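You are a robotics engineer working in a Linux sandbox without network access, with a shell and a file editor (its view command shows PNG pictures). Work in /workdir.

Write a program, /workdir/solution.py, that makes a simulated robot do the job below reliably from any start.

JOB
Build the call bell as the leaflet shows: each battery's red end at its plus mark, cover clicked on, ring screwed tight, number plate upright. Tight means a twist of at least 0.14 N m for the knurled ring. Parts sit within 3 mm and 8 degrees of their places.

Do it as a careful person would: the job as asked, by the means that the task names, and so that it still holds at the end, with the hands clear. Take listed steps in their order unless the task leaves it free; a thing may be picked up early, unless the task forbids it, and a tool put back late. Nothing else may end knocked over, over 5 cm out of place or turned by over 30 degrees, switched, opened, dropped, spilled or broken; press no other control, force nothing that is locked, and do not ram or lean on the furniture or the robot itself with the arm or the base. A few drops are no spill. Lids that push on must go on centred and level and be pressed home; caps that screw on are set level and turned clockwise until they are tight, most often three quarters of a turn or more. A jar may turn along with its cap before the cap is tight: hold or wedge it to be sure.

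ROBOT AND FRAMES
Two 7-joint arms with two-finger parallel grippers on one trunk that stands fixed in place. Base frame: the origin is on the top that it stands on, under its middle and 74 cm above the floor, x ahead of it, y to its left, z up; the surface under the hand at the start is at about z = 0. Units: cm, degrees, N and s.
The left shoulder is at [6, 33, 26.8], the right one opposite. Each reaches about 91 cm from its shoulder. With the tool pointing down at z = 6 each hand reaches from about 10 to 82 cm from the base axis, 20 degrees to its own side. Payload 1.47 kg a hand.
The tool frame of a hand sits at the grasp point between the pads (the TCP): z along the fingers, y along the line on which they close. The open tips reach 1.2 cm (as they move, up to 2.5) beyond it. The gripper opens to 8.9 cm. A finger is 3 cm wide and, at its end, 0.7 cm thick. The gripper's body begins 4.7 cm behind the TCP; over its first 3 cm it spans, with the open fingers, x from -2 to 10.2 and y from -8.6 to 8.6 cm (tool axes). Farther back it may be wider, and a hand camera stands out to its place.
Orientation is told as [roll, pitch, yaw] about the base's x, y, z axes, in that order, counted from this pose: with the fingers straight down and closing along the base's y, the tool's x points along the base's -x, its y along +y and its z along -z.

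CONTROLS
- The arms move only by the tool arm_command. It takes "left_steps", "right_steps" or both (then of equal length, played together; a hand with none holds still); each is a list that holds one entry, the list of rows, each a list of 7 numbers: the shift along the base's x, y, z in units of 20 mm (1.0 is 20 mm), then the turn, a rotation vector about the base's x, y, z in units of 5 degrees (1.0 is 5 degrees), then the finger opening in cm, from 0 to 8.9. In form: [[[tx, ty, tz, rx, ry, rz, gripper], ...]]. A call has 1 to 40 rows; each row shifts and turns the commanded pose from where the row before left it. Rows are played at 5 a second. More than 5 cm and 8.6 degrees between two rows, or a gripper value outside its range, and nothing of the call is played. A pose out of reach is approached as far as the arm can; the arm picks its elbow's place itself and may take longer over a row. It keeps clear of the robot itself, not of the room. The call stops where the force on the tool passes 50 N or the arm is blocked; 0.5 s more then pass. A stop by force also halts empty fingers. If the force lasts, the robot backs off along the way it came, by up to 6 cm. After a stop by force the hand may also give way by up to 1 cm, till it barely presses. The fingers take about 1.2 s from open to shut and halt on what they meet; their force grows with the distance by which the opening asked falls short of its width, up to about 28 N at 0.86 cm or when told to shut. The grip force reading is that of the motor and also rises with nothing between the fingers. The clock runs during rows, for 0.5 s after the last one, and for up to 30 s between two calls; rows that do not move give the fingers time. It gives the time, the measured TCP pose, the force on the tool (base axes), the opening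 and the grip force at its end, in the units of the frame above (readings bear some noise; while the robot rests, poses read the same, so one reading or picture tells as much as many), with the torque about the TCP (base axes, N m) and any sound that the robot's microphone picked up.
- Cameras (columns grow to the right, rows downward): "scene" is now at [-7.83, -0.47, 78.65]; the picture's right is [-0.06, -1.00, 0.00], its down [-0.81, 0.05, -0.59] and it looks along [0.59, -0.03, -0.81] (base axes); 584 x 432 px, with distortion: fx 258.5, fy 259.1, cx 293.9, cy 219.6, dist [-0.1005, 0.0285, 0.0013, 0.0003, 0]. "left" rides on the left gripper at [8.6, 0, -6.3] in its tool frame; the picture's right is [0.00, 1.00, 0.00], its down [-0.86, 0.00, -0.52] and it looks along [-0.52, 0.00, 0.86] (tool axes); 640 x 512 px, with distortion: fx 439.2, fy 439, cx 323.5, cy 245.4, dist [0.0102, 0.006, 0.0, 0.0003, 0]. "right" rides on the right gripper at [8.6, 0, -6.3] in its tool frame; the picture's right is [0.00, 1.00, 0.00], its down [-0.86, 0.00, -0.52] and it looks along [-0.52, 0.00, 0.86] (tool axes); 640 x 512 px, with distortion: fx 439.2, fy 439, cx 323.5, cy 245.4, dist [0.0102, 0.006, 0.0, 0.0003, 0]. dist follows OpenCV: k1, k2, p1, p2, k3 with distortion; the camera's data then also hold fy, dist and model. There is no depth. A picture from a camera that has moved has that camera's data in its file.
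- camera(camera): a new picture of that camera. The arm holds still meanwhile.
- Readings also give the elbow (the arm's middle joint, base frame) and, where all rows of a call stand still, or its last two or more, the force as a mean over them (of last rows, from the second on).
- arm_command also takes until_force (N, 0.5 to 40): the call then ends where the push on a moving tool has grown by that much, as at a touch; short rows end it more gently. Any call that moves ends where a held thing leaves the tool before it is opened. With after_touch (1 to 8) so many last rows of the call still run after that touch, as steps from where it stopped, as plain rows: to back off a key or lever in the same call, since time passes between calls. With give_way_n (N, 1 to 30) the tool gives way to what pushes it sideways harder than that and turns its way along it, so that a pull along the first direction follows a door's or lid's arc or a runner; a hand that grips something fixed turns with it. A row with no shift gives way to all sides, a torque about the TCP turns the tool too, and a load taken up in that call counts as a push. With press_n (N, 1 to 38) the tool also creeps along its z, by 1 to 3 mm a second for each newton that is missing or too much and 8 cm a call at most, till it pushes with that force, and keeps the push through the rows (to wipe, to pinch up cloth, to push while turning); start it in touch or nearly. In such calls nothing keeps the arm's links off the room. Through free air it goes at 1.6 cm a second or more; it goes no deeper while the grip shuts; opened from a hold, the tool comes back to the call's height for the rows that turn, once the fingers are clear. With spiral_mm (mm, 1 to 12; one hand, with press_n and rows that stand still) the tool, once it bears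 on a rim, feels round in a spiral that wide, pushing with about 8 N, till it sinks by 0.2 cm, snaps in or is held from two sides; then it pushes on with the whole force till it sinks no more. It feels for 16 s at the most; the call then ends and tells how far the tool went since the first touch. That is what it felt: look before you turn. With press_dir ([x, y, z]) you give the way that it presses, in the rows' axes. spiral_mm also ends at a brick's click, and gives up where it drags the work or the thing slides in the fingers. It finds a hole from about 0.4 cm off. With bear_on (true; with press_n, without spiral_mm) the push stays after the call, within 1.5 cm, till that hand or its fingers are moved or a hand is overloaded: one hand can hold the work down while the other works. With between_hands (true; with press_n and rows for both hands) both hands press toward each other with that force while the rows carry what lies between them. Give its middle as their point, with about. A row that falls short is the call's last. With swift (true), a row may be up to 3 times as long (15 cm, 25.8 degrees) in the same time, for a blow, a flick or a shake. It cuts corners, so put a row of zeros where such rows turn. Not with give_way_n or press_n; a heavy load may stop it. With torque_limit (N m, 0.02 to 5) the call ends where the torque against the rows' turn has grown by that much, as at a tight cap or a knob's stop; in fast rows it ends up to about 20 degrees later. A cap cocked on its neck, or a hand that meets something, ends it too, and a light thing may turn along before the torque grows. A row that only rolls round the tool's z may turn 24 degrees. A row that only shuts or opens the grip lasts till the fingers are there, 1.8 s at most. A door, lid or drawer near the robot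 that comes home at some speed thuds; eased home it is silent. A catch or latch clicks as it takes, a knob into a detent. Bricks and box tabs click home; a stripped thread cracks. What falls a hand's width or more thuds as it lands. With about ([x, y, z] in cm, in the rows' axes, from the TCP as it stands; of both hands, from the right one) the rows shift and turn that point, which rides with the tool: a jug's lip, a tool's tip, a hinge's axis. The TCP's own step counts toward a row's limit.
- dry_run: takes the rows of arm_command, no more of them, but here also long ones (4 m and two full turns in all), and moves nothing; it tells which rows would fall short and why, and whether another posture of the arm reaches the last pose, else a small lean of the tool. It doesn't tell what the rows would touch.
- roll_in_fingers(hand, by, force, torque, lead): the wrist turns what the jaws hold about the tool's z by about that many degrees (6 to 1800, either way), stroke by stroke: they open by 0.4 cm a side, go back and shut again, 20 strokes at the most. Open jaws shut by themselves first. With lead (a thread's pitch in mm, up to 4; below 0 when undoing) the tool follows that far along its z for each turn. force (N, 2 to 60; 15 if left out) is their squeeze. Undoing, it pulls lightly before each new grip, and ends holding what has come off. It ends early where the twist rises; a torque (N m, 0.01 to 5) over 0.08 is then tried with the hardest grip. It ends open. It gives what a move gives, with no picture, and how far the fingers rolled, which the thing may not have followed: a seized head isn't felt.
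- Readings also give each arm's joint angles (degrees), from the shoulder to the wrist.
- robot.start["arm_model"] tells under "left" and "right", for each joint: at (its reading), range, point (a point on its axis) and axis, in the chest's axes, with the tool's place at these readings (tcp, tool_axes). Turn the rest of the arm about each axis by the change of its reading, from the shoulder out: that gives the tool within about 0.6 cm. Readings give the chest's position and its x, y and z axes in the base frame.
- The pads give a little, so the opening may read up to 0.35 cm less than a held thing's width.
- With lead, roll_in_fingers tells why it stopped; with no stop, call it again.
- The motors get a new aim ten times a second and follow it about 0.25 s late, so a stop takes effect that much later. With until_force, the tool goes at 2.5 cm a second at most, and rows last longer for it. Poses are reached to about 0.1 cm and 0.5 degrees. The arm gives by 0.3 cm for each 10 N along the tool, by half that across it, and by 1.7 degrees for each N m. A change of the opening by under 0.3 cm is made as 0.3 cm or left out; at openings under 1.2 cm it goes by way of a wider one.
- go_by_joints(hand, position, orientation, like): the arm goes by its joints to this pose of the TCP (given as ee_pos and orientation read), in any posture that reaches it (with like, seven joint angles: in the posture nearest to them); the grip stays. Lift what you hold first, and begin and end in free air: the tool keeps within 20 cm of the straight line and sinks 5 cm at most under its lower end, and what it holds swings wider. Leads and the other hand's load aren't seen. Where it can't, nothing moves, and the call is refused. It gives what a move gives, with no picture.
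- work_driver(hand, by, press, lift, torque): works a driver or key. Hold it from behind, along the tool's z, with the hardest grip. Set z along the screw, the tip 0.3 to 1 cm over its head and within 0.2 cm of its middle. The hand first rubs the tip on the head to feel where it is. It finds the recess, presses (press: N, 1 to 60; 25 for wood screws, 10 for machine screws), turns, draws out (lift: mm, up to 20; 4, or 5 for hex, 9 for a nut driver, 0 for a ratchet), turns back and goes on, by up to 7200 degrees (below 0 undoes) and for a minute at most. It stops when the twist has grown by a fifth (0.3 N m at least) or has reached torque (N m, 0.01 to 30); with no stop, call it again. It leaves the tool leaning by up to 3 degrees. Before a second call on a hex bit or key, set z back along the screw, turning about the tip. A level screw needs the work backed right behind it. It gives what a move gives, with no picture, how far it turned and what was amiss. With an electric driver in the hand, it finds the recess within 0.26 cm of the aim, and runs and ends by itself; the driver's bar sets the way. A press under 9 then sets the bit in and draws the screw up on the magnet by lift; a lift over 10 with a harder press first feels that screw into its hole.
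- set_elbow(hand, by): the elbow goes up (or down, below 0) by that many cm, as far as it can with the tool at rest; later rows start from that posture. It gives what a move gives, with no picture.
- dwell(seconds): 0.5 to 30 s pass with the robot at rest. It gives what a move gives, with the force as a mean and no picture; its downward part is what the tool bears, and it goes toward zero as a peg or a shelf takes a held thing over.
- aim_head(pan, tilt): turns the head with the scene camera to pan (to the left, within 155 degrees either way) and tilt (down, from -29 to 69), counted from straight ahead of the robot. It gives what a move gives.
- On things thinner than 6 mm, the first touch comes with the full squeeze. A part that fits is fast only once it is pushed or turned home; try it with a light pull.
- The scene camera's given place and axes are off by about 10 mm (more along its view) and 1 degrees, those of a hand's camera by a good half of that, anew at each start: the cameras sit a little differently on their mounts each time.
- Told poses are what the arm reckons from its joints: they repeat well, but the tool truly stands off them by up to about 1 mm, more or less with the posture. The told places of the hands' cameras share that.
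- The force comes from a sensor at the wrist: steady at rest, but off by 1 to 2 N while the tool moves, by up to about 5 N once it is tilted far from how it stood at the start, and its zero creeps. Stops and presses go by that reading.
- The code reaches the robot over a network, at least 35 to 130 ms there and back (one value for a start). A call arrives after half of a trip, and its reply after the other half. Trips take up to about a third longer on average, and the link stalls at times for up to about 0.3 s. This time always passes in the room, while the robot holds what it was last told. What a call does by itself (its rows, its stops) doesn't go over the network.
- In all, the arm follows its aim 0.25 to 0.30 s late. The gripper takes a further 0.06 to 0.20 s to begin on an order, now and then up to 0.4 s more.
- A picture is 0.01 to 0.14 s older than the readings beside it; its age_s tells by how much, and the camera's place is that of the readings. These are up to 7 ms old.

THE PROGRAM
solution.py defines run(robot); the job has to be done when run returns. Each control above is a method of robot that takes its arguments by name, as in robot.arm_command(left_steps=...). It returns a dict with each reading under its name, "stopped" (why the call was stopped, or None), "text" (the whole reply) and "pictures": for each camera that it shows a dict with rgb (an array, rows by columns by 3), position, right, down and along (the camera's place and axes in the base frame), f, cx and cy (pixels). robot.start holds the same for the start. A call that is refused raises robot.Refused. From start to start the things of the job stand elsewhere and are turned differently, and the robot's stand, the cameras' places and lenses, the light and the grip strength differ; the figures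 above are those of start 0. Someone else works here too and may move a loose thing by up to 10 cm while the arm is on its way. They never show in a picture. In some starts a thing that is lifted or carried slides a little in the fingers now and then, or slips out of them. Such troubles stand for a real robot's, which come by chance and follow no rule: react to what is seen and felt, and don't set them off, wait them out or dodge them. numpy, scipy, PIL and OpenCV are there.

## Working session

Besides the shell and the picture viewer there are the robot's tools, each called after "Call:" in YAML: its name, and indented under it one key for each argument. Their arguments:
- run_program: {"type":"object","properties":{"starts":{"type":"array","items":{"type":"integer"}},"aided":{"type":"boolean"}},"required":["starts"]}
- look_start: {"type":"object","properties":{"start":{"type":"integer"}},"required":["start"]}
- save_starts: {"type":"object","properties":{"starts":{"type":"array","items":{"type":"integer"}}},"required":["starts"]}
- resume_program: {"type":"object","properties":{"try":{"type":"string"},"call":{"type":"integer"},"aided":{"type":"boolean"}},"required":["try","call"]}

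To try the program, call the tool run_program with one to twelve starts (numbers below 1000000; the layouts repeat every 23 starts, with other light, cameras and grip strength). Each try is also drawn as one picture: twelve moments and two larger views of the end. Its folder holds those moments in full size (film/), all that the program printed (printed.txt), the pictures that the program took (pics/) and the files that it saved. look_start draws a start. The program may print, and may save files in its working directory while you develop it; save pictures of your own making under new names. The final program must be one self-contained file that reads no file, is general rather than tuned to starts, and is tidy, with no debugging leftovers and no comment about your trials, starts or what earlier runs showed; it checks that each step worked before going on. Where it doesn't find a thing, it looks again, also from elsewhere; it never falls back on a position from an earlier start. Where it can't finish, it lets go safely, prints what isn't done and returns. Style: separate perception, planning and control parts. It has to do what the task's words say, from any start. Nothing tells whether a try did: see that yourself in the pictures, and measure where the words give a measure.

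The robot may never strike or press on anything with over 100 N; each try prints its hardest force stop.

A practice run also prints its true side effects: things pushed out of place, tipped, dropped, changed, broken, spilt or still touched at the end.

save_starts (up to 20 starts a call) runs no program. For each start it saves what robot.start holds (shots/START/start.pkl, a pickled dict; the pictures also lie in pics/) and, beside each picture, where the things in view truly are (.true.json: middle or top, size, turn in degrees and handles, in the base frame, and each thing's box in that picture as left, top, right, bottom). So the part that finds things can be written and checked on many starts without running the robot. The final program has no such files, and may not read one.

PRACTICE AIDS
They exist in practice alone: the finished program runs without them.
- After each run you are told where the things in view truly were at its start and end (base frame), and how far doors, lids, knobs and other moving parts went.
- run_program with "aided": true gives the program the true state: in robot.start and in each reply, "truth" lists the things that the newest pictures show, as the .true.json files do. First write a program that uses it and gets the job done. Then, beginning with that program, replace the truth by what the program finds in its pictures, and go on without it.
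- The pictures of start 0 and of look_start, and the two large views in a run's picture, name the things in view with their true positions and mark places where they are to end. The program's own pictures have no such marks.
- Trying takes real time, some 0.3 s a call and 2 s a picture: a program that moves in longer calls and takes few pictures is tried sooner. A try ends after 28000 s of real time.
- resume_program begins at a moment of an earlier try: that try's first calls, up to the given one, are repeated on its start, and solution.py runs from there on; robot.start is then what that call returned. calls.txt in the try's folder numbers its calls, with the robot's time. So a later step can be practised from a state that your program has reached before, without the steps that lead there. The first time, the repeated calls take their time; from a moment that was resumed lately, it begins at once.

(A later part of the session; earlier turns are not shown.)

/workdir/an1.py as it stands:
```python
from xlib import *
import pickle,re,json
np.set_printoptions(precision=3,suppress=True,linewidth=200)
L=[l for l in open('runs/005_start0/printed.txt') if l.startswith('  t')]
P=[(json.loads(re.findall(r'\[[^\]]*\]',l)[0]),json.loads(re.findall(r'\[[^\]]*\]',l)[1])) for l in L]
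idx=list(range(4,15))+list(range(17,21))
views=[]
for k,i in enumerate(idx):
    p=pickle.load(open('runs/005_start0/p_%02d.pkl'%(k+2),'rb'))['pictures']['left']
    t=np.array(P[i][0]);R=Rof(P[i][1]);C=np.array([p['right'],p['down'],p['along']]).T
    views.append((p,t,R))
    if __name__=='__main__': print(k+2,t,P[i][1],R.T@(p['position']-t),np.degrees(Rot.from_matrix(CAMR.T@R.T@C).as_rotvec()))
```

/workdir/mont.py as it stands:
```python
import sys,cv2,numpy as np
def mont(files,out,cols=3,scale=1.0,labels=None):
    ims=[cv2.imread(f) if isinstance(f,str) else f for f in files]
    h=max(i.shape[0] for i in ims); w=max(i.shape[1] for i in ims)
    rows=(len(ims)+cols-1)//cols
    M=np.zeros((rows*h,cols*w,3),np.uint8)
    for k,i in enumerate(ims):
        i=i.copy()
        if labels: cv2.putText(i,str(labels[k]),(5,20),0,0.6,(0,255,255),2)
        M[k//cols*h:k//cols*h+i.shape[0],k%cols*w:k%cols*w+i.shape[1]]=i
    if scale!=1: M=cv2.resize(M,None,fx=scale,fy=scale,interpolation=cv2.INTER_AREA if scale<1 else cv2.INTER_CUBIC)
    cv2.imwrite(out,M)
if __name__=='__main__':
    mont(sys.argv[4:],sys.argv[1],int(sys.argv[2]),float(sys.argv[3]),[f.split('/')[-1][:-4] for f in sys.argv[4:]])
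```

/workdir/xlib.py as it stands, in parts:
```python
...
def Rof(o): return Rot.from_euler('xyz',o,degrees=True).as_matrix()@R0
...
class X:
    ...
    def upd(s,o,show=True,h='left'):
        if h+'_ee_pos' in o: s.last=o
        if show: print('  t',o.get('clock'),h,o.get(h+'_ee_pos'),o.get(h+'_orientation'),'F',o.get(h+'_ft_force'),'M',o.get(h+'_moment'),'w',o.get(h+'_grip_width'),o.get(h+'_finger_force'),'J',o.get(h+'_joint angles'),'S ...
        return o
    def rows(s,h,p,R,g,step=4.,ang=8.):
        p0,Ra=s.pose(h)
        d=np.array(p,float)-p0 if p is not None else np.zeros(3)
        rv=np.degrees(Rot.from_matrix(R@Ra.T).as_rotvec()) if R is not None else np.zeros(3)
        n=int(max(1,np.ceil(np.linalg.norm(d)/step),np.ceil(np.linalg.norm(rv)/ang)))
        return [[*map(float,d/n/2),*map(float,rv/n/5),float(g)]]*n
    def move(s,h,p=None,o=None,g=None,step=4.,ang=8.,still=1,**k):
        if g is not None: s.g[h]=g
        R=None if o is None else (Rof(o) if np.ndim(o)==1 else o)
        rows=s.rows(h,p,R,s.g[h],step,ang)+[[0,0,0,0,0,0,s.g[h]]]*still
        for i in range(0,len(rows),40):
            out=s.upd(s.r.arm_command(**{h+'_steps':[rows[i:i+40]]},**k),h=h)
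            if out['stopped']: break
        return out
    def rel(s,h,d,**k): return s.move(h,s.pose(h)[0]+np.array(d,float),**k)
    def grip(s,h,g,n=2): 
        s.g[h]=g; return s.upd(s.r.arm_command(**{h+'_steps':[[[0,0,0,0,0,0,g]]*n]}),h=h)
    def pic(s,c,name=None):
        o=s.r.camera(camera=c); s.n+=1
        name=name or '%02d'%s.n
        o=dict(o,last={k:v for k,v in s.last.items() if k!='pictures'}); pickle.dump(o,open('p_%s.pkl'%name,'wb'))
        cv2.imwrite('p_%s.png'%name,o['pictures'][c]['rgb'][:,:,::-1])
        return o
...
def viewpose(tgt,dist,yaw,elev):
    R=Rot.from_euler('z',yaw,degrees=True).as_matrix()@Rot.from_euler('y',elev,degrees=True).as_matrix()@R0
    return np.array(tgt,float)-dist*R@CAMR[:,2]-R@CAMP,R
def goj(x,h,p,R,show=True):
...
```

```bash
cd /workdir; cat > an2.py <<'E'
from an1 import *
from scipy.optimize import least_squares
def proj(p,X,he=np.zeros(6)):
    C=np.array([p['right'],p['down'],p['along']]).T
    c=p['position']+C@he[:3]; C=C@Rot.from_rotvec(np.radians(he[3:])).as_matrix()
    Y=(np.atleast_2d(X)-c)@C; x=Y[:,0]/Y[:,2]; y=Y[:,1]/Y[:,2]; r=x*x+y*y
    k1,k2,p1,p2,k3=p['dist']; s=1+r*(k1+r*(k2+r*k3))
    return np.c_[p['f']*(x*s+2*p1*x*y+p2*(r+2*x*x))+p['cx'],p['fy']*(y*s+p1*(r+2*y*y)+2*p2*x*y)+p['cy']]
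FR=Rot.from_euler('z',95,degrees=True).as_matrix(); Ft=np.array([55.2,5.6,0])
he=np.array([-.5,0,0,0,0,0.])
def corners(p,X,he):
    g=cv2.cvtColor(p['rgb'],cv2.COLOR_RGB2GRAY)
obs=[]
loc=np.array([[4.95,-2.3,1.5],[2.1,0.9,1.5],[4.95,.9,1.5],[2.1,-2.3,1.5]])
for it in range(3):
    obs=[]
    for k,(p,t,R) in enumerate(views):
        im=p['rgb'].astype(float)
        red=(im[...,0]-im[...,1])/(im[...,0]+im[...,1]+10)
        n,lab,st,ce=cv2.connectedComponentsWithStats((red>0.3).astype(np.uint8))
        uv=proj(p,loc@FR.T+Ft,he)
        for j in range(2):
            d=np.linalg.norm(ce-uv[j],axis=1); d[(st[:,4]<20)|(st[:,4]>900)]=1e9; i=d.argmin()
            if d[i]<20: obs.append((k,j,ce[i]))
    def res(x):
        return np.concatenate([proj(views[k][0],x[6:].reshape(-1,3)[j]@FR.T+Ft,x[:6])[0]-u for k,j,u in obs])
    r=least_squares(res,np.r_[he,loc[:2].ravel()],loss='soft_l1',f_scale=.5); he=r.x[:6]; loc[:2]=r.x[6:].reshape(-1,3)
if __name__=='__main__':
    print(len(obs),he,loc); print(res(r.x).reshape(-1,2).round(1).T)
    def rect(k,z,S=80,x0=-8,x1=8,y0=-5.5,y1=5.5):
        p=views[k][0]
        xs,ys=np.meshgrid(np.arange(x0,x1,1/S),np.arange(y1,y0,-1/S))
        uv=proj(p,np.c_[xs.ravel(),ys.ravel(),np.full(xs.size,z)]@FR.T+Ft,he).astype(np.float32).reshape(*xs.shape,2)
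        im=cv2.remap(p['rgb'][...,::-1],uv,None,cv2.INTER_CUBIC)
        im=(255*(im/255.)**0.6).astype(np.uint8)
        for x in range(int(x0),int(x1)+1): cv2.line(im,(int((x-x0)*S),0),(int((x-x0)*S),2000),(0,255,0),1); cv2.putText(im,str(x),(int((x-x0)*S),12),0,.5,(255,255,255))
        for y in range(int(y0),int(y1)+1): cv2.line(im,(0,int((y1-y)*S)),(3000,int((y1-y)*S)),(0,255,0),1); cv2.putText(im,str(y),(0,int((y1-y)*S)),0,.5,(255,255,255))
        return im
    cv2.imwrite('v/a.png',rect(2,loc[0,2]))
E
python3 an2.py
```

```text
27 [-0.426  0.449  0.748 -0.142  0.36   0.407] [[ 5.052 -2.787  1.73 ]
 [ 2.393  0.484  1.755]
 [ 4.95   0.9    1.5  ]
 [ 2.1   -2.3    1.5  ]]
[[ 0.1  0.1  0.2 -0.2 -0.7  0.3  0.1 -0.1  0.3 -1.5 -0.4  0.1  0.4  0.4  0.2 -0.5 -0.2 -0.2  0.4 -0.1  0.1  0.5  0.4 -0.3 -0.8  0.8 -9.9]
 [ 0.  -0.1 -0.1  0.2 -8.3  0.   0.2 -0.   0.  -1.   0.2  0.3 -0.1  0.3  0.2  0.3 -0.2 -0.2 -0.2  0.2 -0.   0.2 -0.4  0.   0.1 -1.8 10.7]]
```

View /workdir/v/a.png

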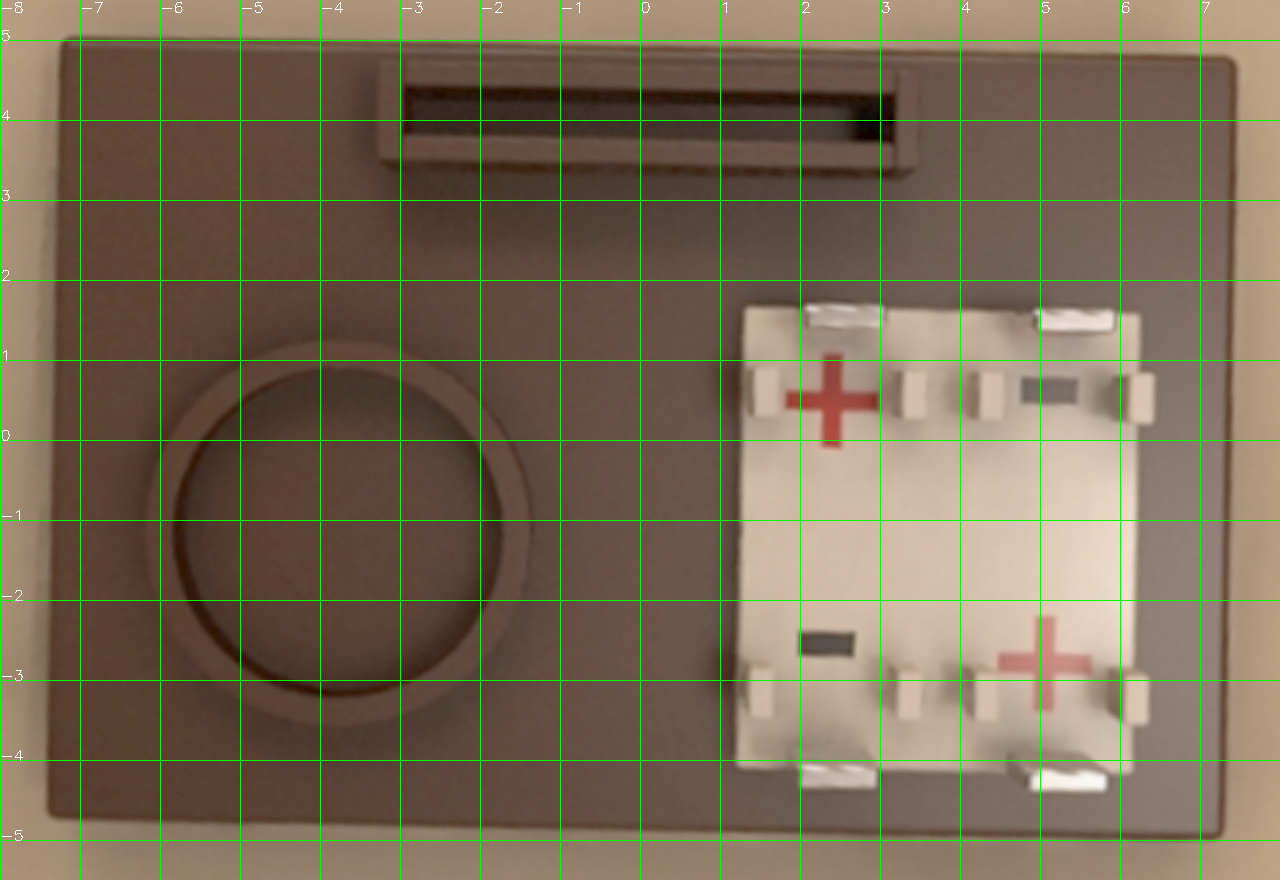

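```bash
cd /workdir; cat > an3.py <<'E'
from an2 import *
from scipy.ndimage import map_coordinates,gaussian_filter
names='yaw fx fy hb hx hy hw hl hz px py pz cx cy ro ri cz sx sy sl sw il iw sz dz'.split()
x0=dict(yaw=94.1,fx=55.2,fy=5.6,hb=1.35,hx=3.7,hy=-1.2,hw=2.5,hl=2.9,hz=1.72,px=1.35,py=1.6,pz=1.73,cx=-3.75,cy=-1.2,ro=2.35,ri=2.0,cz=2.3,sx=0,sy=3.8,sl=3.25,sw=.6,il=2.95,iw=.3,sz=2.9,dz=0)
def seg(a,b,n,side=None):
    a=np.array(a,float);b=np.array(b,float);t=np.linspace(.1,.9,n)[:,None]; return a+(b-a)*t,np.tile((b-a)/np.linalg.norm(b-a),(n,1))
def rectE(cx,cy,a,b,z,n):
    c=[(cx-a,cy-b,z),(cx+a,cy-b,z),(cx+a,cy+b,z),(cx-a,cy+b,z)]
    return [seg(c[i],c[(i+1)%4],n[i%2]) for i in range(4)]
def circ(cx,cy,r,z,n):
    a=np.arange(n)*2*np.pi/n; return np.c_[cx+r*np.cos(a),cy+r*np.sin(a),np.full(n,z)],np.c_[-np.sin(a),np.cos(a),0*a]
def model(d):
    E=[]
    for e in rectE(0,0,7.5,5,d['hb'],(30,20)): E.append(('top',e))
    for e in rectE(0,0,7.5,5,d['dz'],(30,20)): E.append(('bot',e))
    for e in rectE(d['hx'],d['hy'],d['hw'],d['hl'],d['hz'],(20,20)): E.append(('hold',e))
    for s in (1,-1):
        for e in rectE(d['hx']-s*d['px'],d['hy']+s*d['py'],.6,.125,d['pz'],(2,1))+rectE(d['hx']-s*d['px'],d['hy']+s*d['py'],.125,.6,d['pz'],(1,2)): E.append(('plus',e))
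    E.append(('ro',circ(d['cx'],d['cy'],d['ro'],d['cz'],60)))
    E.append(('ri',circ(d['cx'],d['cy'],d['ri'],d['cz'],60)))
    for e in rectE(d['sx'],d['sy'],d['sl'],d['sw'],d['sz'],(20,3)): E.append(('so',e))
    for e in rectE(d['sx'],d['sy'],d['il'],d['iw'],d['sz'],(20,2)): E.append(('si',e))
    R=Rot.from_euler('z',d['yaw'],degrees=True).as_matrix()
    return np.concatenate([e[0] for _,e in E])@R.T+[d['fx'],d['fy'],0],np.concatenate([e[1] for _,e in E])@R.T,np.concatenate([[n]*len(e[0]) for n,e in E])
x=np.r_[he,[x0[n] for n in names]]; x[6+names.index('dz')]=.2
ims=[np.log(gaussian_filter(v[0]['rgb'].astype(float),(.6,.6,0))+15) for v in views]
for W in [5,4,3,2.5,2,2]:
    P,T,N=model(dict(zip(names,x[6:]))); obs=[]
    for k,(p,t,R) in enumerate(views):
        u=proj(p,P,x[:6]); tt=proj(p,P+.01*T,x[:6])-u; n=np.c_[tt[:,1],-tt[:,0]]; n/=np.linalg.norm(n,axis=1)[:,None]
        s=np.arange(-W-.5,W+.6,.25); q=u[:,None]+s[None,:,None]*n[:,None]
        pr=np.stack([map_coordinates(ims[k][...,c],[q[...,1],q[...,0]],order=1) for c in range(3)],-1)
        g=np.linalg.norm(pr[:,4:]-pr[:,:-4],axis=2); i=g.argmax(1); ok=(i>0)&(i<g.shape[1]-1)&(g.max(1)>.08)
        out=np.c_[T[:,1],-T[:,0],0*T[:,0]]; face=((p['position']-P)*out).sum(1)
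        ok&=~((N=='bot')&(face<3))&~((N=='hold')&(face>0))
        obs.append((ok,u+s[2:-2][i][:,None]*n,n))
    def res(x):
        P=model(dict(zip(names,x[6:])))[0]
        return np.concatenate([((proj(views[k][0],P,x[:6])-m)*n).sum(1)[ok] for k,(ok,m,n) in enumerate(obs)])
    r=least_squares(res,x,loss='cauchy',f_scale=.5); x=r.x
    print(W,x[:6],np.median(abs(r.fun)))
print({n:round(float(v),3) for n,v in zip(names,x[6:])})
from mont import mont
o=[]
for k in [3,4,7,13]:
    p=views[k][0]; im=cv2.resize((255*(p['rgb'][60:420,110:530,::-1]/255.)**.6).astype(np.uint8),None,fx=2.2,fy=2.2,interpolation=cv2.INTER_CUBIC)
    for u in proj(p,model(dict(zip(names,x[6:])))[0],x[:6]): cv2.circle(im,tuple(int(v) for v in ((u-[110,60]+.5)*2.2-.5).round()),1,(0,255,0),-1)
    o.append(im)
mont(o,'v/a.png',2)
E
python3 an3.py
cat > e1.py <<'E'
def run(robot):
    x=X(robot); h='left'
    goj(x,h,[45,24,8],Rof([0,0,-90]))
    for g in [8.9,7.5,6.5,5.5,4.5,3.5,2.5,1.5,0.5]:
        x.move(h,[45,24,3.2],[0,0,-90],g=g,still=6)
        o=x.rel(h,[0,0,-3],step=.1,until_force=2,still=0)
        x.upd(robot.dwell(seconds=.5))
        x.rel(h,[0,0,1])
    print(o['text'])
    for p,o in [([13.6,-8.9,3],[0,0,-90]),([2,13.2,4],[0,0,-90]),([6.7,20.1,4],[0,0,90]),([6.8,3.1,3],[0,0,180])]:
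        x.move(h,[35,24,15],[0,0,-90])
        print(p,robot.dry_run(left_steps=[x.rows(h,p,Rof(o),2)])['text'])
E
cat kin0.py xlib.py e1.py > solution.py
```

```text
5 [-0.407  0.405  0.815 -0.265  0.332 -0.563] 0.40431430603302354
4 [-0.416  0.39   0.806 -0.291  0.336 -0.434] 0.3140945428519992
3 [-0.412  0.406  0.821 -0.253  0.333 -0.464] 0.2686610979460382
2.5 [-0.412  0.403  0.808 -0.265  0.334 -0.462] 0.2573067250133348
2 [-0.412  0.406  0.806 -0.258  0.332 -0.465] 0.2541786424416084
2 [-0.412  0.405  0.805 -0.259  0.333 -0.458] 0.2518331163868307
{'yaw': 94.867, 'fx': 55.175, 'fy': 5.635, 'hb': 1.3, 'hx': 3.713, 'hy': -1.206, 'hw': 2.494, 'hl': 2.902, 'hz': 1.67, 'px': 1.346, 'py': 1.501, 'pz': 1.698, 'cx': -3.733, 'cy': -1.213, 'ro': 2.369, 'ri': 2.023, 'cz': 1.982, 'sx': -0.002, 'sy': 3.932, 'sl': 3.267, 'sw': 0.606, 'il': 2.963, 'iw': 0.286, 'sz': 2.378, 'dz': 0.32}
```

View /workdir/v/a.png

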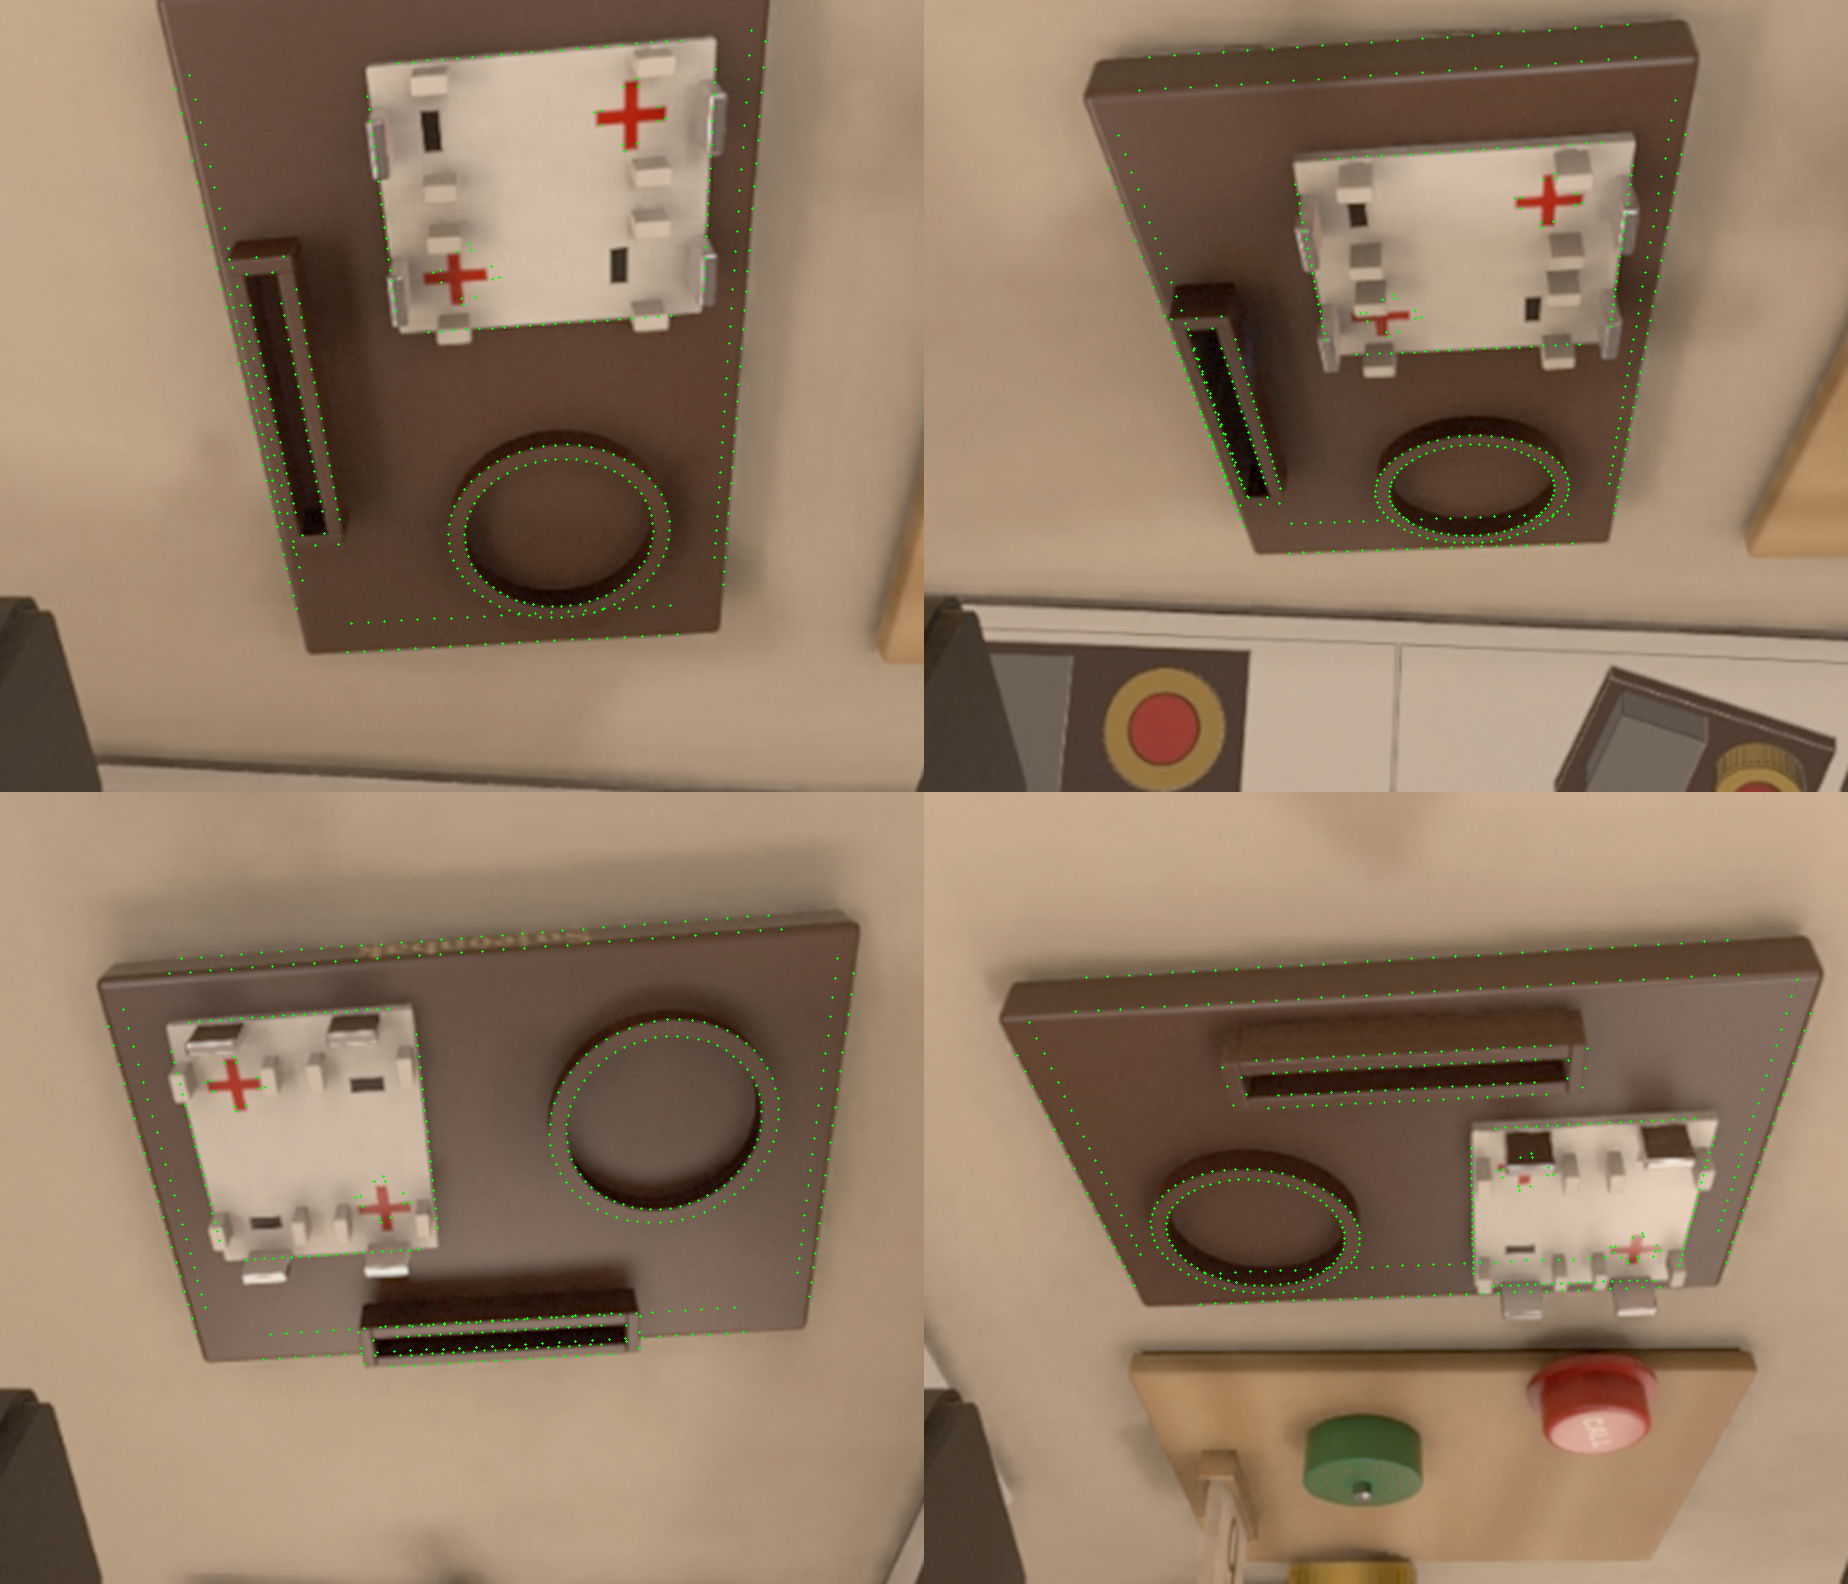

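Call:
run_program:
  starts: [0]
  aided: true

```text
start 0: the program ran to its end; ended at 77 s after 45 calls; force stops 0; side effects: none; picture: runs/006_start0/film.png
truly, at the start (base frame, cm): call bell foot middle [55.2, 5.6, 1.4], turned 95.0 degrees; bell battery middle [38.1, 6.1, 1.7], turned -65.0 degrees; bell battery middle [29.3, 11.2, 1.7], turned 174.0 degrees; radio module middle [69.4, 4.3, 2.1], turned -167.0 degrees; bell button middle [65.6, 11.3, 1.8], turned 20.0 degrees; table number plate middle [73.5, -0.6, 4.0], turned -178.0 degrees; battery cover middle [33.6, -0.7, 2.1], turned -89.0 degrees; knurled ring middle [82.7, 3.6, 1.9], turned 12.0 degrees; call bell leaflet middle [54.4, -17.6, 13.3], turned 176.0 degrees; battery board middle [31.3, 5.9, 0.9], turned 174.0 degrees; bell parts board middle [73.3, 6.9, 1.0], turned -178.0 degrees
truly, at the end (base frame, cm): call bell foot middle [55.2, 5.6, 1.4], turned 95.0 degrees; bell battery middle [38.1, 6.1, 1.7], turned -65.0 degrees; bell battery middle [29.3, 11.2, 1.7], turned 174.0 degrees; radio module middle [69.4, 4.3, 2.1], turned -167.0 degrees; bell button middle [65.6, 11.3, 1.8], turned 20.0 degrees; table number plate middle [73.5, -0.6, 4.0], turned -178.0 degrees; battery cover middle [33.6, -0.7, 2.1], turned -89.0 degrees; knurled ring middle [82.7, 3.6, 1.9], turned 12.0 degrees; call bell leaflet middle [54.4, -17.6, 13.3], turned 176.0 degrees; battery board middle [31.3, 5.9, 0.9], turned 174.0 degrees; bell parts board middle [73.3, 6.9, 1.0], turned -178.0 degrees
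9.8] F [-0.2, 0.1, 0.5] M [-0.03, -0.03, -0.01] w 0.39 0.0 J [26.0, 9.3, -12.5, 143.3, 4.5, 28.0, 99.9]   ["left joints allow a turn about the tool's z of: [280.0, -80.0]"]
clock: 69.8
left_ee_pos: [45.07, 23.94, 2.49]
left_orientation: [-0.3, 0.0, -89.8]
left_ft_force: [-0.3, 0.2, 1.0]
left_moment: [-0.04, -0.02, -0.01]
left_grip_width: 0.39
left_finger_force: 0.1
left_joint angles: [25.8, 11.1, -12.1, 143.1, 5.4, 26.4, 99.3]
left_elbow: [16.09, 29.39, 54.59]
right_ee_pos: [45.44, -8.74, 26.74]
right_orientation: [0.0, 0.0, 0.0]
right_ft_force: [0.1, -0.3, 0.0]
right_moment: [0.04, 0.02, 0.0]
right_grip_width: 8.88
right_finger_force: 0.1
right_joint angles: [27.4, -2.6, 4.1, 113.4, 0.2, 69.2, -148.6]
right_elbow: [9.3, -30.91, 56.29]
left joints allow a turn about the tool's z of: [320.0, -80.0]
chest position: [0.01, 0.0, 26.8]
chest axes: [[1.0, 0.0, 0.0], [0.0, 1.0, 0.0], [0.0, 0.0, 1.0]]
head pan, tilt: [-3.3, 54.1]
stopped in row 10 (left hand): the force on the tool changed by as much as was asked; the commanded pose now lies on the row's line, as far along as the tool got
  t 73.6 left [35.03, 24.01, 15.03] [0.2, -0.1, -90.2] F [-0.3, 0.1, 0.3] M [-0.03, -0.05, -0.01] w 0.39 0.0 J [26.2, -27.7, -9.0, 156.4, -5.4, 50.9, 111.3]   ["left joints allow a turn about the tool's z of: [330.0, -110.0]"]
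[13.6, -8.9, 3] every row is in reach
  t 74.8 left [35.04, 24.0, 15.03] [0.2, -0.1, -90.2] F [-0.3, 0.1, 0.4] M [-0.03, -0.04, -0.01] w 0.39 0.0 J [26.2, -27.6, -9.1, 156.3, -5.3, 50.9, 111.2]   ["left joints allow a turn about the tool's z of: [330.0, -110.0]"]
[2, 13.2, 4] left hand would fall short: row 7, 8, 9, 10 (row 7: joint 4, 7 at its end (1 is at the shoulder); short by 3.5 cm and 0.0 degrees; another posture of the arm reaches the last pose)
  t 75.9 left [34.93, 24.01, 15.02] [0.2, -0.1, -89.7] F [-0.2, 0.1, 0.3] M [-0.02, -0.03, -0.01] w 0.39 0.0 J [26.1, -27.8, -8.9, 156.5, -5.3, 51.0, 111.8]   ["left joints allow a turn about the tool's z of: [330.0, -110.0]"]
[6.7, 20.1, 4] left hand would fall short: row 11, 12, 13, 14, 15, 16, 17, 18, 19, 20, 21, 22, 23 (row 11: the arm would meet the robot's body; short by 1.3 cm and 8.0 degrees; another posture of the arm reaches the last pose)
  t 77.1 left [35.04, 23.99, 15.02] [-0.3, 0.4, -90.2] F [-0.4, -0.2, 0.4] M [0.03, -0.06, -0.01] w 0.39 0.1 J [26.2, -27.0, -8.8, 155.8, -5.5, 51.5, 111.5]   ["left joints allow a turn about the tool's z of: [330.0, -110.0]"]
[6.8, 3.1, 3] every row is in reach
```

```bash
cd /workdir; grep '^  t' runs/006_start0/printed.txt | cut -c1-135 | head -38 | awk 'NR%4==3 || NR%4==0'; python3 - <<'E'
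from an3 import *
E
```

```text
  t 13.0 left [44.98, 23.96, 1.27] [-0.2, 0.3, -90.1] F [-0.5, 0.1, 1.0] M [-0.03, -0.05, -0.01] w 8.88 0.1 J [25.7, 13.2, -11.8, 143.3
  t 14.1 left [44.99, 23.96, 1.27] [-0.2, 0.3, -90.1] F [-0.4, 0.1, 0.9] M [-0.03, -0.04, -0.01] w 8.88 0.1 J [25.7, 13.2, -11.8, 143.3
  t 21.1 left [45.0, 24.01, 1.75] [0.1, -0.2, -90.1] F [-0.3, 0.0, 0.5] M [0.0, -0.06, 0.0] w 7.47 0.1 J [25.6, 12.1, -11.8, 143.7, 6.4
  t 22.2 left [45.0, 24.01, 1.75] [0.1, -0.2, -90.1] F [-0.3, 0.1, 0.5] M [-0.01, -0.06, 0.0] w 7.47 0.0 J [25.6, 12.1, -11.8, 143.7, 6
  t 28.8 left [45.11, 23.98, 2.02] [0.1, 0.3, -89.6] F [-0.3, -0.1, 0.6] M [-0.01, -0.02, 0.0] w 6.48 0.4 J [26.0, 11.9, -12.2, 143.4, 
  t 29.9 left [45.11, 23.98, 2.02] [0.1, 0.3, -89.6] F [-0.2, 0.0, 0.4] M [-0.02, -0.03, 0.01] w 6.48 0.0 J [26.1, 11.8, -12.2, 143.4, 
  t 36.2 left [45.14, 23.98, 2.22] [0.1, -0.2, -90.1] F [-0.2, -0.3, 0.7] M [0.03, -0.04, 0.0] w 5.49 0.0 J [25.6, 11.5, -12.0, 143.4, 
  t 37.3 left [45.02, 23.97, 2.2] [0.1, -0.2, -90.1] F [0.0, -0.2, 0.5] M [0.04, -0.02, 0.0] w 5.49 0.1 J [25.7, 11.3, -12.0, 143.6, 5.
  t 43.0 left [45.03, 23.98, 2.38] [-0.3, -0.2, -90.1] F [-0.5, -0.4, 0.7] M [0.06, -0.05, 0.0] w 4.47 0.0 J [25.6, 11.1, -12.0, 143.4,
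  t 44.1 left [45.04, 23.98, 2.38] [-0.3, -0.2, -90.1] F [-0.4, -0.3, 0.5] M [0.05, -0.05, 0.0] w 4.47 0.1 J [25.6, 11.2, -12.0, 143.3,
  t 49.8 left [45.1, 23.99, 2.46] [-0.1, -0.2, -90.1] F [-0.5, 0.0, 0.9] M [0.0, -0.03, 0.0] w 3.48 0.1 J [25.6, 11.0, -12.1, 143.3, 5.
  t 50.9 left [45.12, 23.99, 2.46] [-0.1, -0.3, -90.1] F [-0.4, 0.0, 0.6] M [0.0, -0.03, 0.0] w 3.48 0.1 J [25.6, 11.0, -12.1, 143.3, 5
  t 56.4 left [45.03, 23.99, 2.56] [0.4, 0.2, -90.1] F [-0.4, 0.1, 0.6] M [-0.02, -0.04, -0.01] w 2.49 0.6 J [26.1, 10.7, -12.3, 143.9,
  t 57.6 left [45.04, 23.98, 2.56] [0.4, 0.2, -90.1] F [-0.2, 0.0, 0.4] M [-0.01, -0.02, 0.0] w 2.49 0.0 J [26.1, 10.7, -12.3, 143.9, 4
  t 63.0 left [45.05, 24.08, 2.53] [-0.3, 0.0, -89.8] F [-0.6, 0.0, 0.6] M [0.0, -0.08, 0.0] w 1.47 0.1 J [25.7, 10.9, -12.2, 143.3, 5.
  t 64.1 left [45.06, 24.08, 2.53] [-0.3, 0.0, -89.8] F [-0.7, -0.1, 0.4] M [0.01, -0.09, 0.0] w 1.47 0.2 J [25.7, 10.9, -12.2, 143.3, 
  t 69.8 left [45.07, 23.94, 2.49] [-0.3, 0.0, -89.8] F [-0.3, 0.2, 1.0] M [-0.04, -0.02, -0.01] w 0.39 0.1 J [25.8, 11.1, -12.1, 143.1
  t 70.9 left [45.06, 23.94, 2.49] [-0.3, 0.0, -89.8] F [-0.1, 0.1, 0.8] M [-0.04, -0.02, -0.01] w 0.39 0.0 J [25.8, 11.1, -12.1, 143.2
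5 [-0.407  0.405  0.815 -0.265  0.332 -0.563] 0.40431430603302354
4 [-0.416  0.39   0.806 -0.291  0.336 -0.434] 0.3140945428519992
3 [-0.412  0.406  0.821 -0.253  0.333 -0.464] 0.2686610979460382
2.5 [-0.412  0.403  0.808 -0.265  0.334 -0.462] 0.2573067250133348
2 [-0.412  0.406  0.806 -0.258  0.332 -0.465] 0.2541786424416084
2 [-0.412  0.405  0.805 -0.259  0.333 -0.458] 0.2518331163868307
{'yaw': 94.867, 'fx': 55.175, 'fy': 5.635, 'hb': 1.3, 'hx': 3.713, 'hy': -1.206, 'hw': 2.494, 'hl': 2.902, 'hz': 1.67, 'px': 1.346, 'py': 1.501, 'pz': 1.698, 'cx': -3.733, 'cy': -1.213, 'ro': 2.369, 'ri': 2.023, 'cz': 1.982, 'sx': -0.002, 'sy': 3.932, 'sl': 3.267, 'sw': 0.606, 'il': 2.963, 'iw': 0.286, 'sz': 2.378, 'dz': 0.32}
```

```bash
cd /workdir; cat > e1.py <<'E'
def run(robot):
    x=X(robot); h='left'
    x.rel('right',[0,0,20])
    goj(x,'right',[28,-36,45],Rof([0,0,90]))
    goj(x,h,[40,10,42],Rof([0,0,180]))
    p,R=viewpose([40,10,47],30,90,-59)
    goj(x,'right',p,R)
    x.pic('right')
    x.grip(h,1.5); x.pic('right')
    goj(x,h,[40,10,42],Rof([0,0,-90])); x.pic('right')
    x.grip(h,4.5); x.pic('right')
    x.grip(h,8.9); x.pic('right')
    goj(x,'right',[28,-36,45],Rof([0,0,90]))
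    goj(x,h,[40,20,25],Rof([0,0,-90]))
    for tg,d,yaw,el in [([54.5+1.8,9.4,2],13,-90,31),([56.3,9.4,2],14,-90,-10),([56.3,9.4,2],14,-175,-10),([31,11,1.5],13,-90,20),([31,11,1.5],14,-180,-10),([69.4,4.3,2],15,-90,-25),([66,10,2],16,-90,-35)]:
        p,R=viewpose(tg,d,yaw,el)
        goj(x,h,p+[0,0,8],R);x.rel(h,[0,0,-8]); x.pic(h);x.rel(h,[0,0,8])
    p,R=viewpose([10,0,5],40,-150,0)
    goj(x,h,p,R); x.pic(h)
E
cat kin0.py xlib.py e1.py > solution.py
```

```text
(no output)
```

Call:
run_program:
  starts: [0]
  aided: true

```text
start 0: the program ran to its end; ended at 65 s after 45 calls; force stops 0; side effects: none; picture: runs/007_start0/film.png
truly, at the start (base frame, cm): call bell foot middle [55.2, 5.6, 1.4], turned 95.0 degrees; bell battery middle [38.1, 6.1, 1.7], turned -65.0 degrees; bell battery middle [29.3, 11.2, 1.7], turned 174.0 degrees; radio module middle [69.4, 4.3, 2.1], turned -167.0 degrees; bell button middle [65.6, 11.3, 1.8], turned 20.0 degrees; table number plate middle [73.5, -0.6, 4.0], turned -178.0 degrees; battery cover middle [33.6, -0.7, 2.1], turned -89.0 degrees; knurled ring middle [82.7, 3.6, 1.9], turned 12.0 degrees; call bell leaflet middle [54.4, -17.6, 13.3], turned 176.0 degrees; battery board middle [31.3, 5.9, 0.9], turned 174.0 degrees; bell parts board middle [73.3, 6.9, 1.0], turned -178.0 degrees
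truly, at the end (base frame, cm): call bell foot middle [55.2, 5.6, 1.4], turned 95.0 degrees; bell battery middle [38.1, 6.1, 1.7], turned -65.0 degrees; bell battery middle [29.3, 11.2, 1.7], turned 174.0 degrees; radio module middle [69.4, 4.3, 2.1], turned -167.0 degrees; table number plate middle [73.5, -0.6, 4.0], turned -178.0 degrees; battery cover middle [33.6, -0.7, 2.1], turned -89.0 degrees; knurled ring middle [82.7, 3.6, 1.9], turned 12.0 degrees; battery board middle [31.3, 5.9, 0.9], turned 174.0 degrees
3] M [0.0, -0.05, -0.04] w 8.88 0.0 J [49.0, -1.8, 3.6, 134.3, -13.4, 64.2, 150.2]   []
  t 45.3 left [31.02, 7.59, 5.37] [0.0, 20.1, -90.0] F [-0.2, -0.2, 0.2] M [0.02, -0.01, -0.02] w 8.88 0.1 J [48.2, 8.4, 3.6, 137.7, -16.5, 51.1, 154.2]   ["left joints allow a turn about the tool's z of: [330.0, -20.0]"]
  t 46.7 left [31.0, 7.56, 13.35] [0.1, 20.0, -90.0] F [-0.3, 0.1, 0.1] M [-0.02, -0.03, -0.03] w 8.88 0.0 J [48.0, -1.7, 4.5, 134.2, -13.3, 64.1, 150.1]   ["left joints allow a turn about the tool's z of: [320.0, -20.0]"]
  t 49.8 left [30.63, 11.06, 15.35] [0.2, -10.0, -179.9] F [-0.4, -0.1, -0.1] M [0.01, -0.06, -0.02] w 8.88 0.0 J [39.4, -15.3, -1.5, 144.6, 6.9, 58.7, 34.1]   []
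  t 51.1 left [30.62, 10.97, 7.39] [0.1, -10.0, -179.9] F [-0.5, 0.2, 0.1] M [-0.03, -0.08, 0.0] w 8.88 0.1 J [39.5, -4.6, -0.9, 149.7, 9.2, 43.1, 31.6]   ["left joints allow a turn about the tool's z of: [210.0, -140.0]"]
  t 52.5 left [30.66, 11.05, 15.35] [0.1, -10.0, -179.9] F [-0.5, 0.0, -0.1] M [0.0, -0.07, -0.02] w 8.88 0.0 J [38.4, -15.2, -0.5, 144.5, 7.2, 58.6, 33.9]   ["left joints allow a turn about the tool's z of: [270.0, -150.0]"]
  t 54.8 left [69.42, 6.32, 16.26] [-0.1, -24.9, -89.9] F [-0.3, -0.1, 0.1] M [0.01, -0.06, 0.03] w 8.88 0.1 J [16.1, 42.1, -0.5, 71.4, 27.7, 62.2, 93.7]   []
  t 56.0 left [69.37, 6.3, 8.23] [0.1, -25.0, -90.0] F [-0.2, -0.1, 0.4] M [0.03, -0.04, 0.02] w 8.88 0.1 J [16.0, 47.5, 0.6, 75.4, 29.6, 53.5, 89.2]   ["left joints allow a turn about the tool's z of: [300.0, -90.0]"]
  t 57.4 left [69.33, 6.25, 16.32] [0.1, -24.9, -90.1] F [0.0, -0.3, 0.6] M [0.07, -0.01, 0.01] w 8.88 0.1 J [16.2, 41.9, -0.4, 71.8, 27.6, 62.0, 93.6]   ["left joints allow a turn about the tool's z of: [300.0, -90.0]"]
  t 59.4 left [65.99, 13.95, 16.21] [0.0, -35.0, -90.0] F [-0.2, -0.5, 0.4] M [0.08, -0.05, 0.03] w 8.88 0.1 J [6.8, 31.6, 0.2, 90.2, 40.7, 60.5, 75.6]   []
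  t 61.4 left [65.99, 14.02, 8.23] [0.0, -35.0, -90.0] F [-0.3, -0.2, 0.4] M [0.05, -0.07, 0.04] w 8.88 0.0 J [6.4, 38.4, 1.6, 92.4, 43.8, 53.1, 69.3]   ["left joints allow a turn about the tool's z of: [300.0, -110.0]"]
  t 62.9 left [66.0, 14.02, 16.31] [0.1, -35.0, -90.0] F [-0.2, -0.5, 0.2] M [0.07, -0.05, 0.03] w 8.88 0.1 J [6.7, 31.5, 0.4, 90.2, 40.5, 60.5, 75.7]   ["left joints allow a turn about the tool's z of: [300.0, -100.0]"]
  t 65.1 left [20.42, 6.1, 33.02] [0.0, 0.0, -149.9] F [-0.3, 0.4, 0.5] M [-0.07, -0.04, -0.01] w 8.88 0.0 J [58.5, -34.0, 2.4, 130.7, 1.4, 83.2, 90.4]   []
```

```bash
cd /workdir; R=runs/007_start0; python3 - <<'E'
from mont import *
R='runs/007_start0/'
g=lambda n:(255*(cv2.imread(R+'p_%02d.png'%n)/255.)**.6).astype(np.uint8)
mont([g(n)[::-1,::-1] if n<6 else g(n) for n in [1,2,3,4,5,13]],'v/a.png',3)
mont([g(n) for n in [6,7,8,9,10,11]],'v/b.png',3)
E
```

```text
(no output)
```

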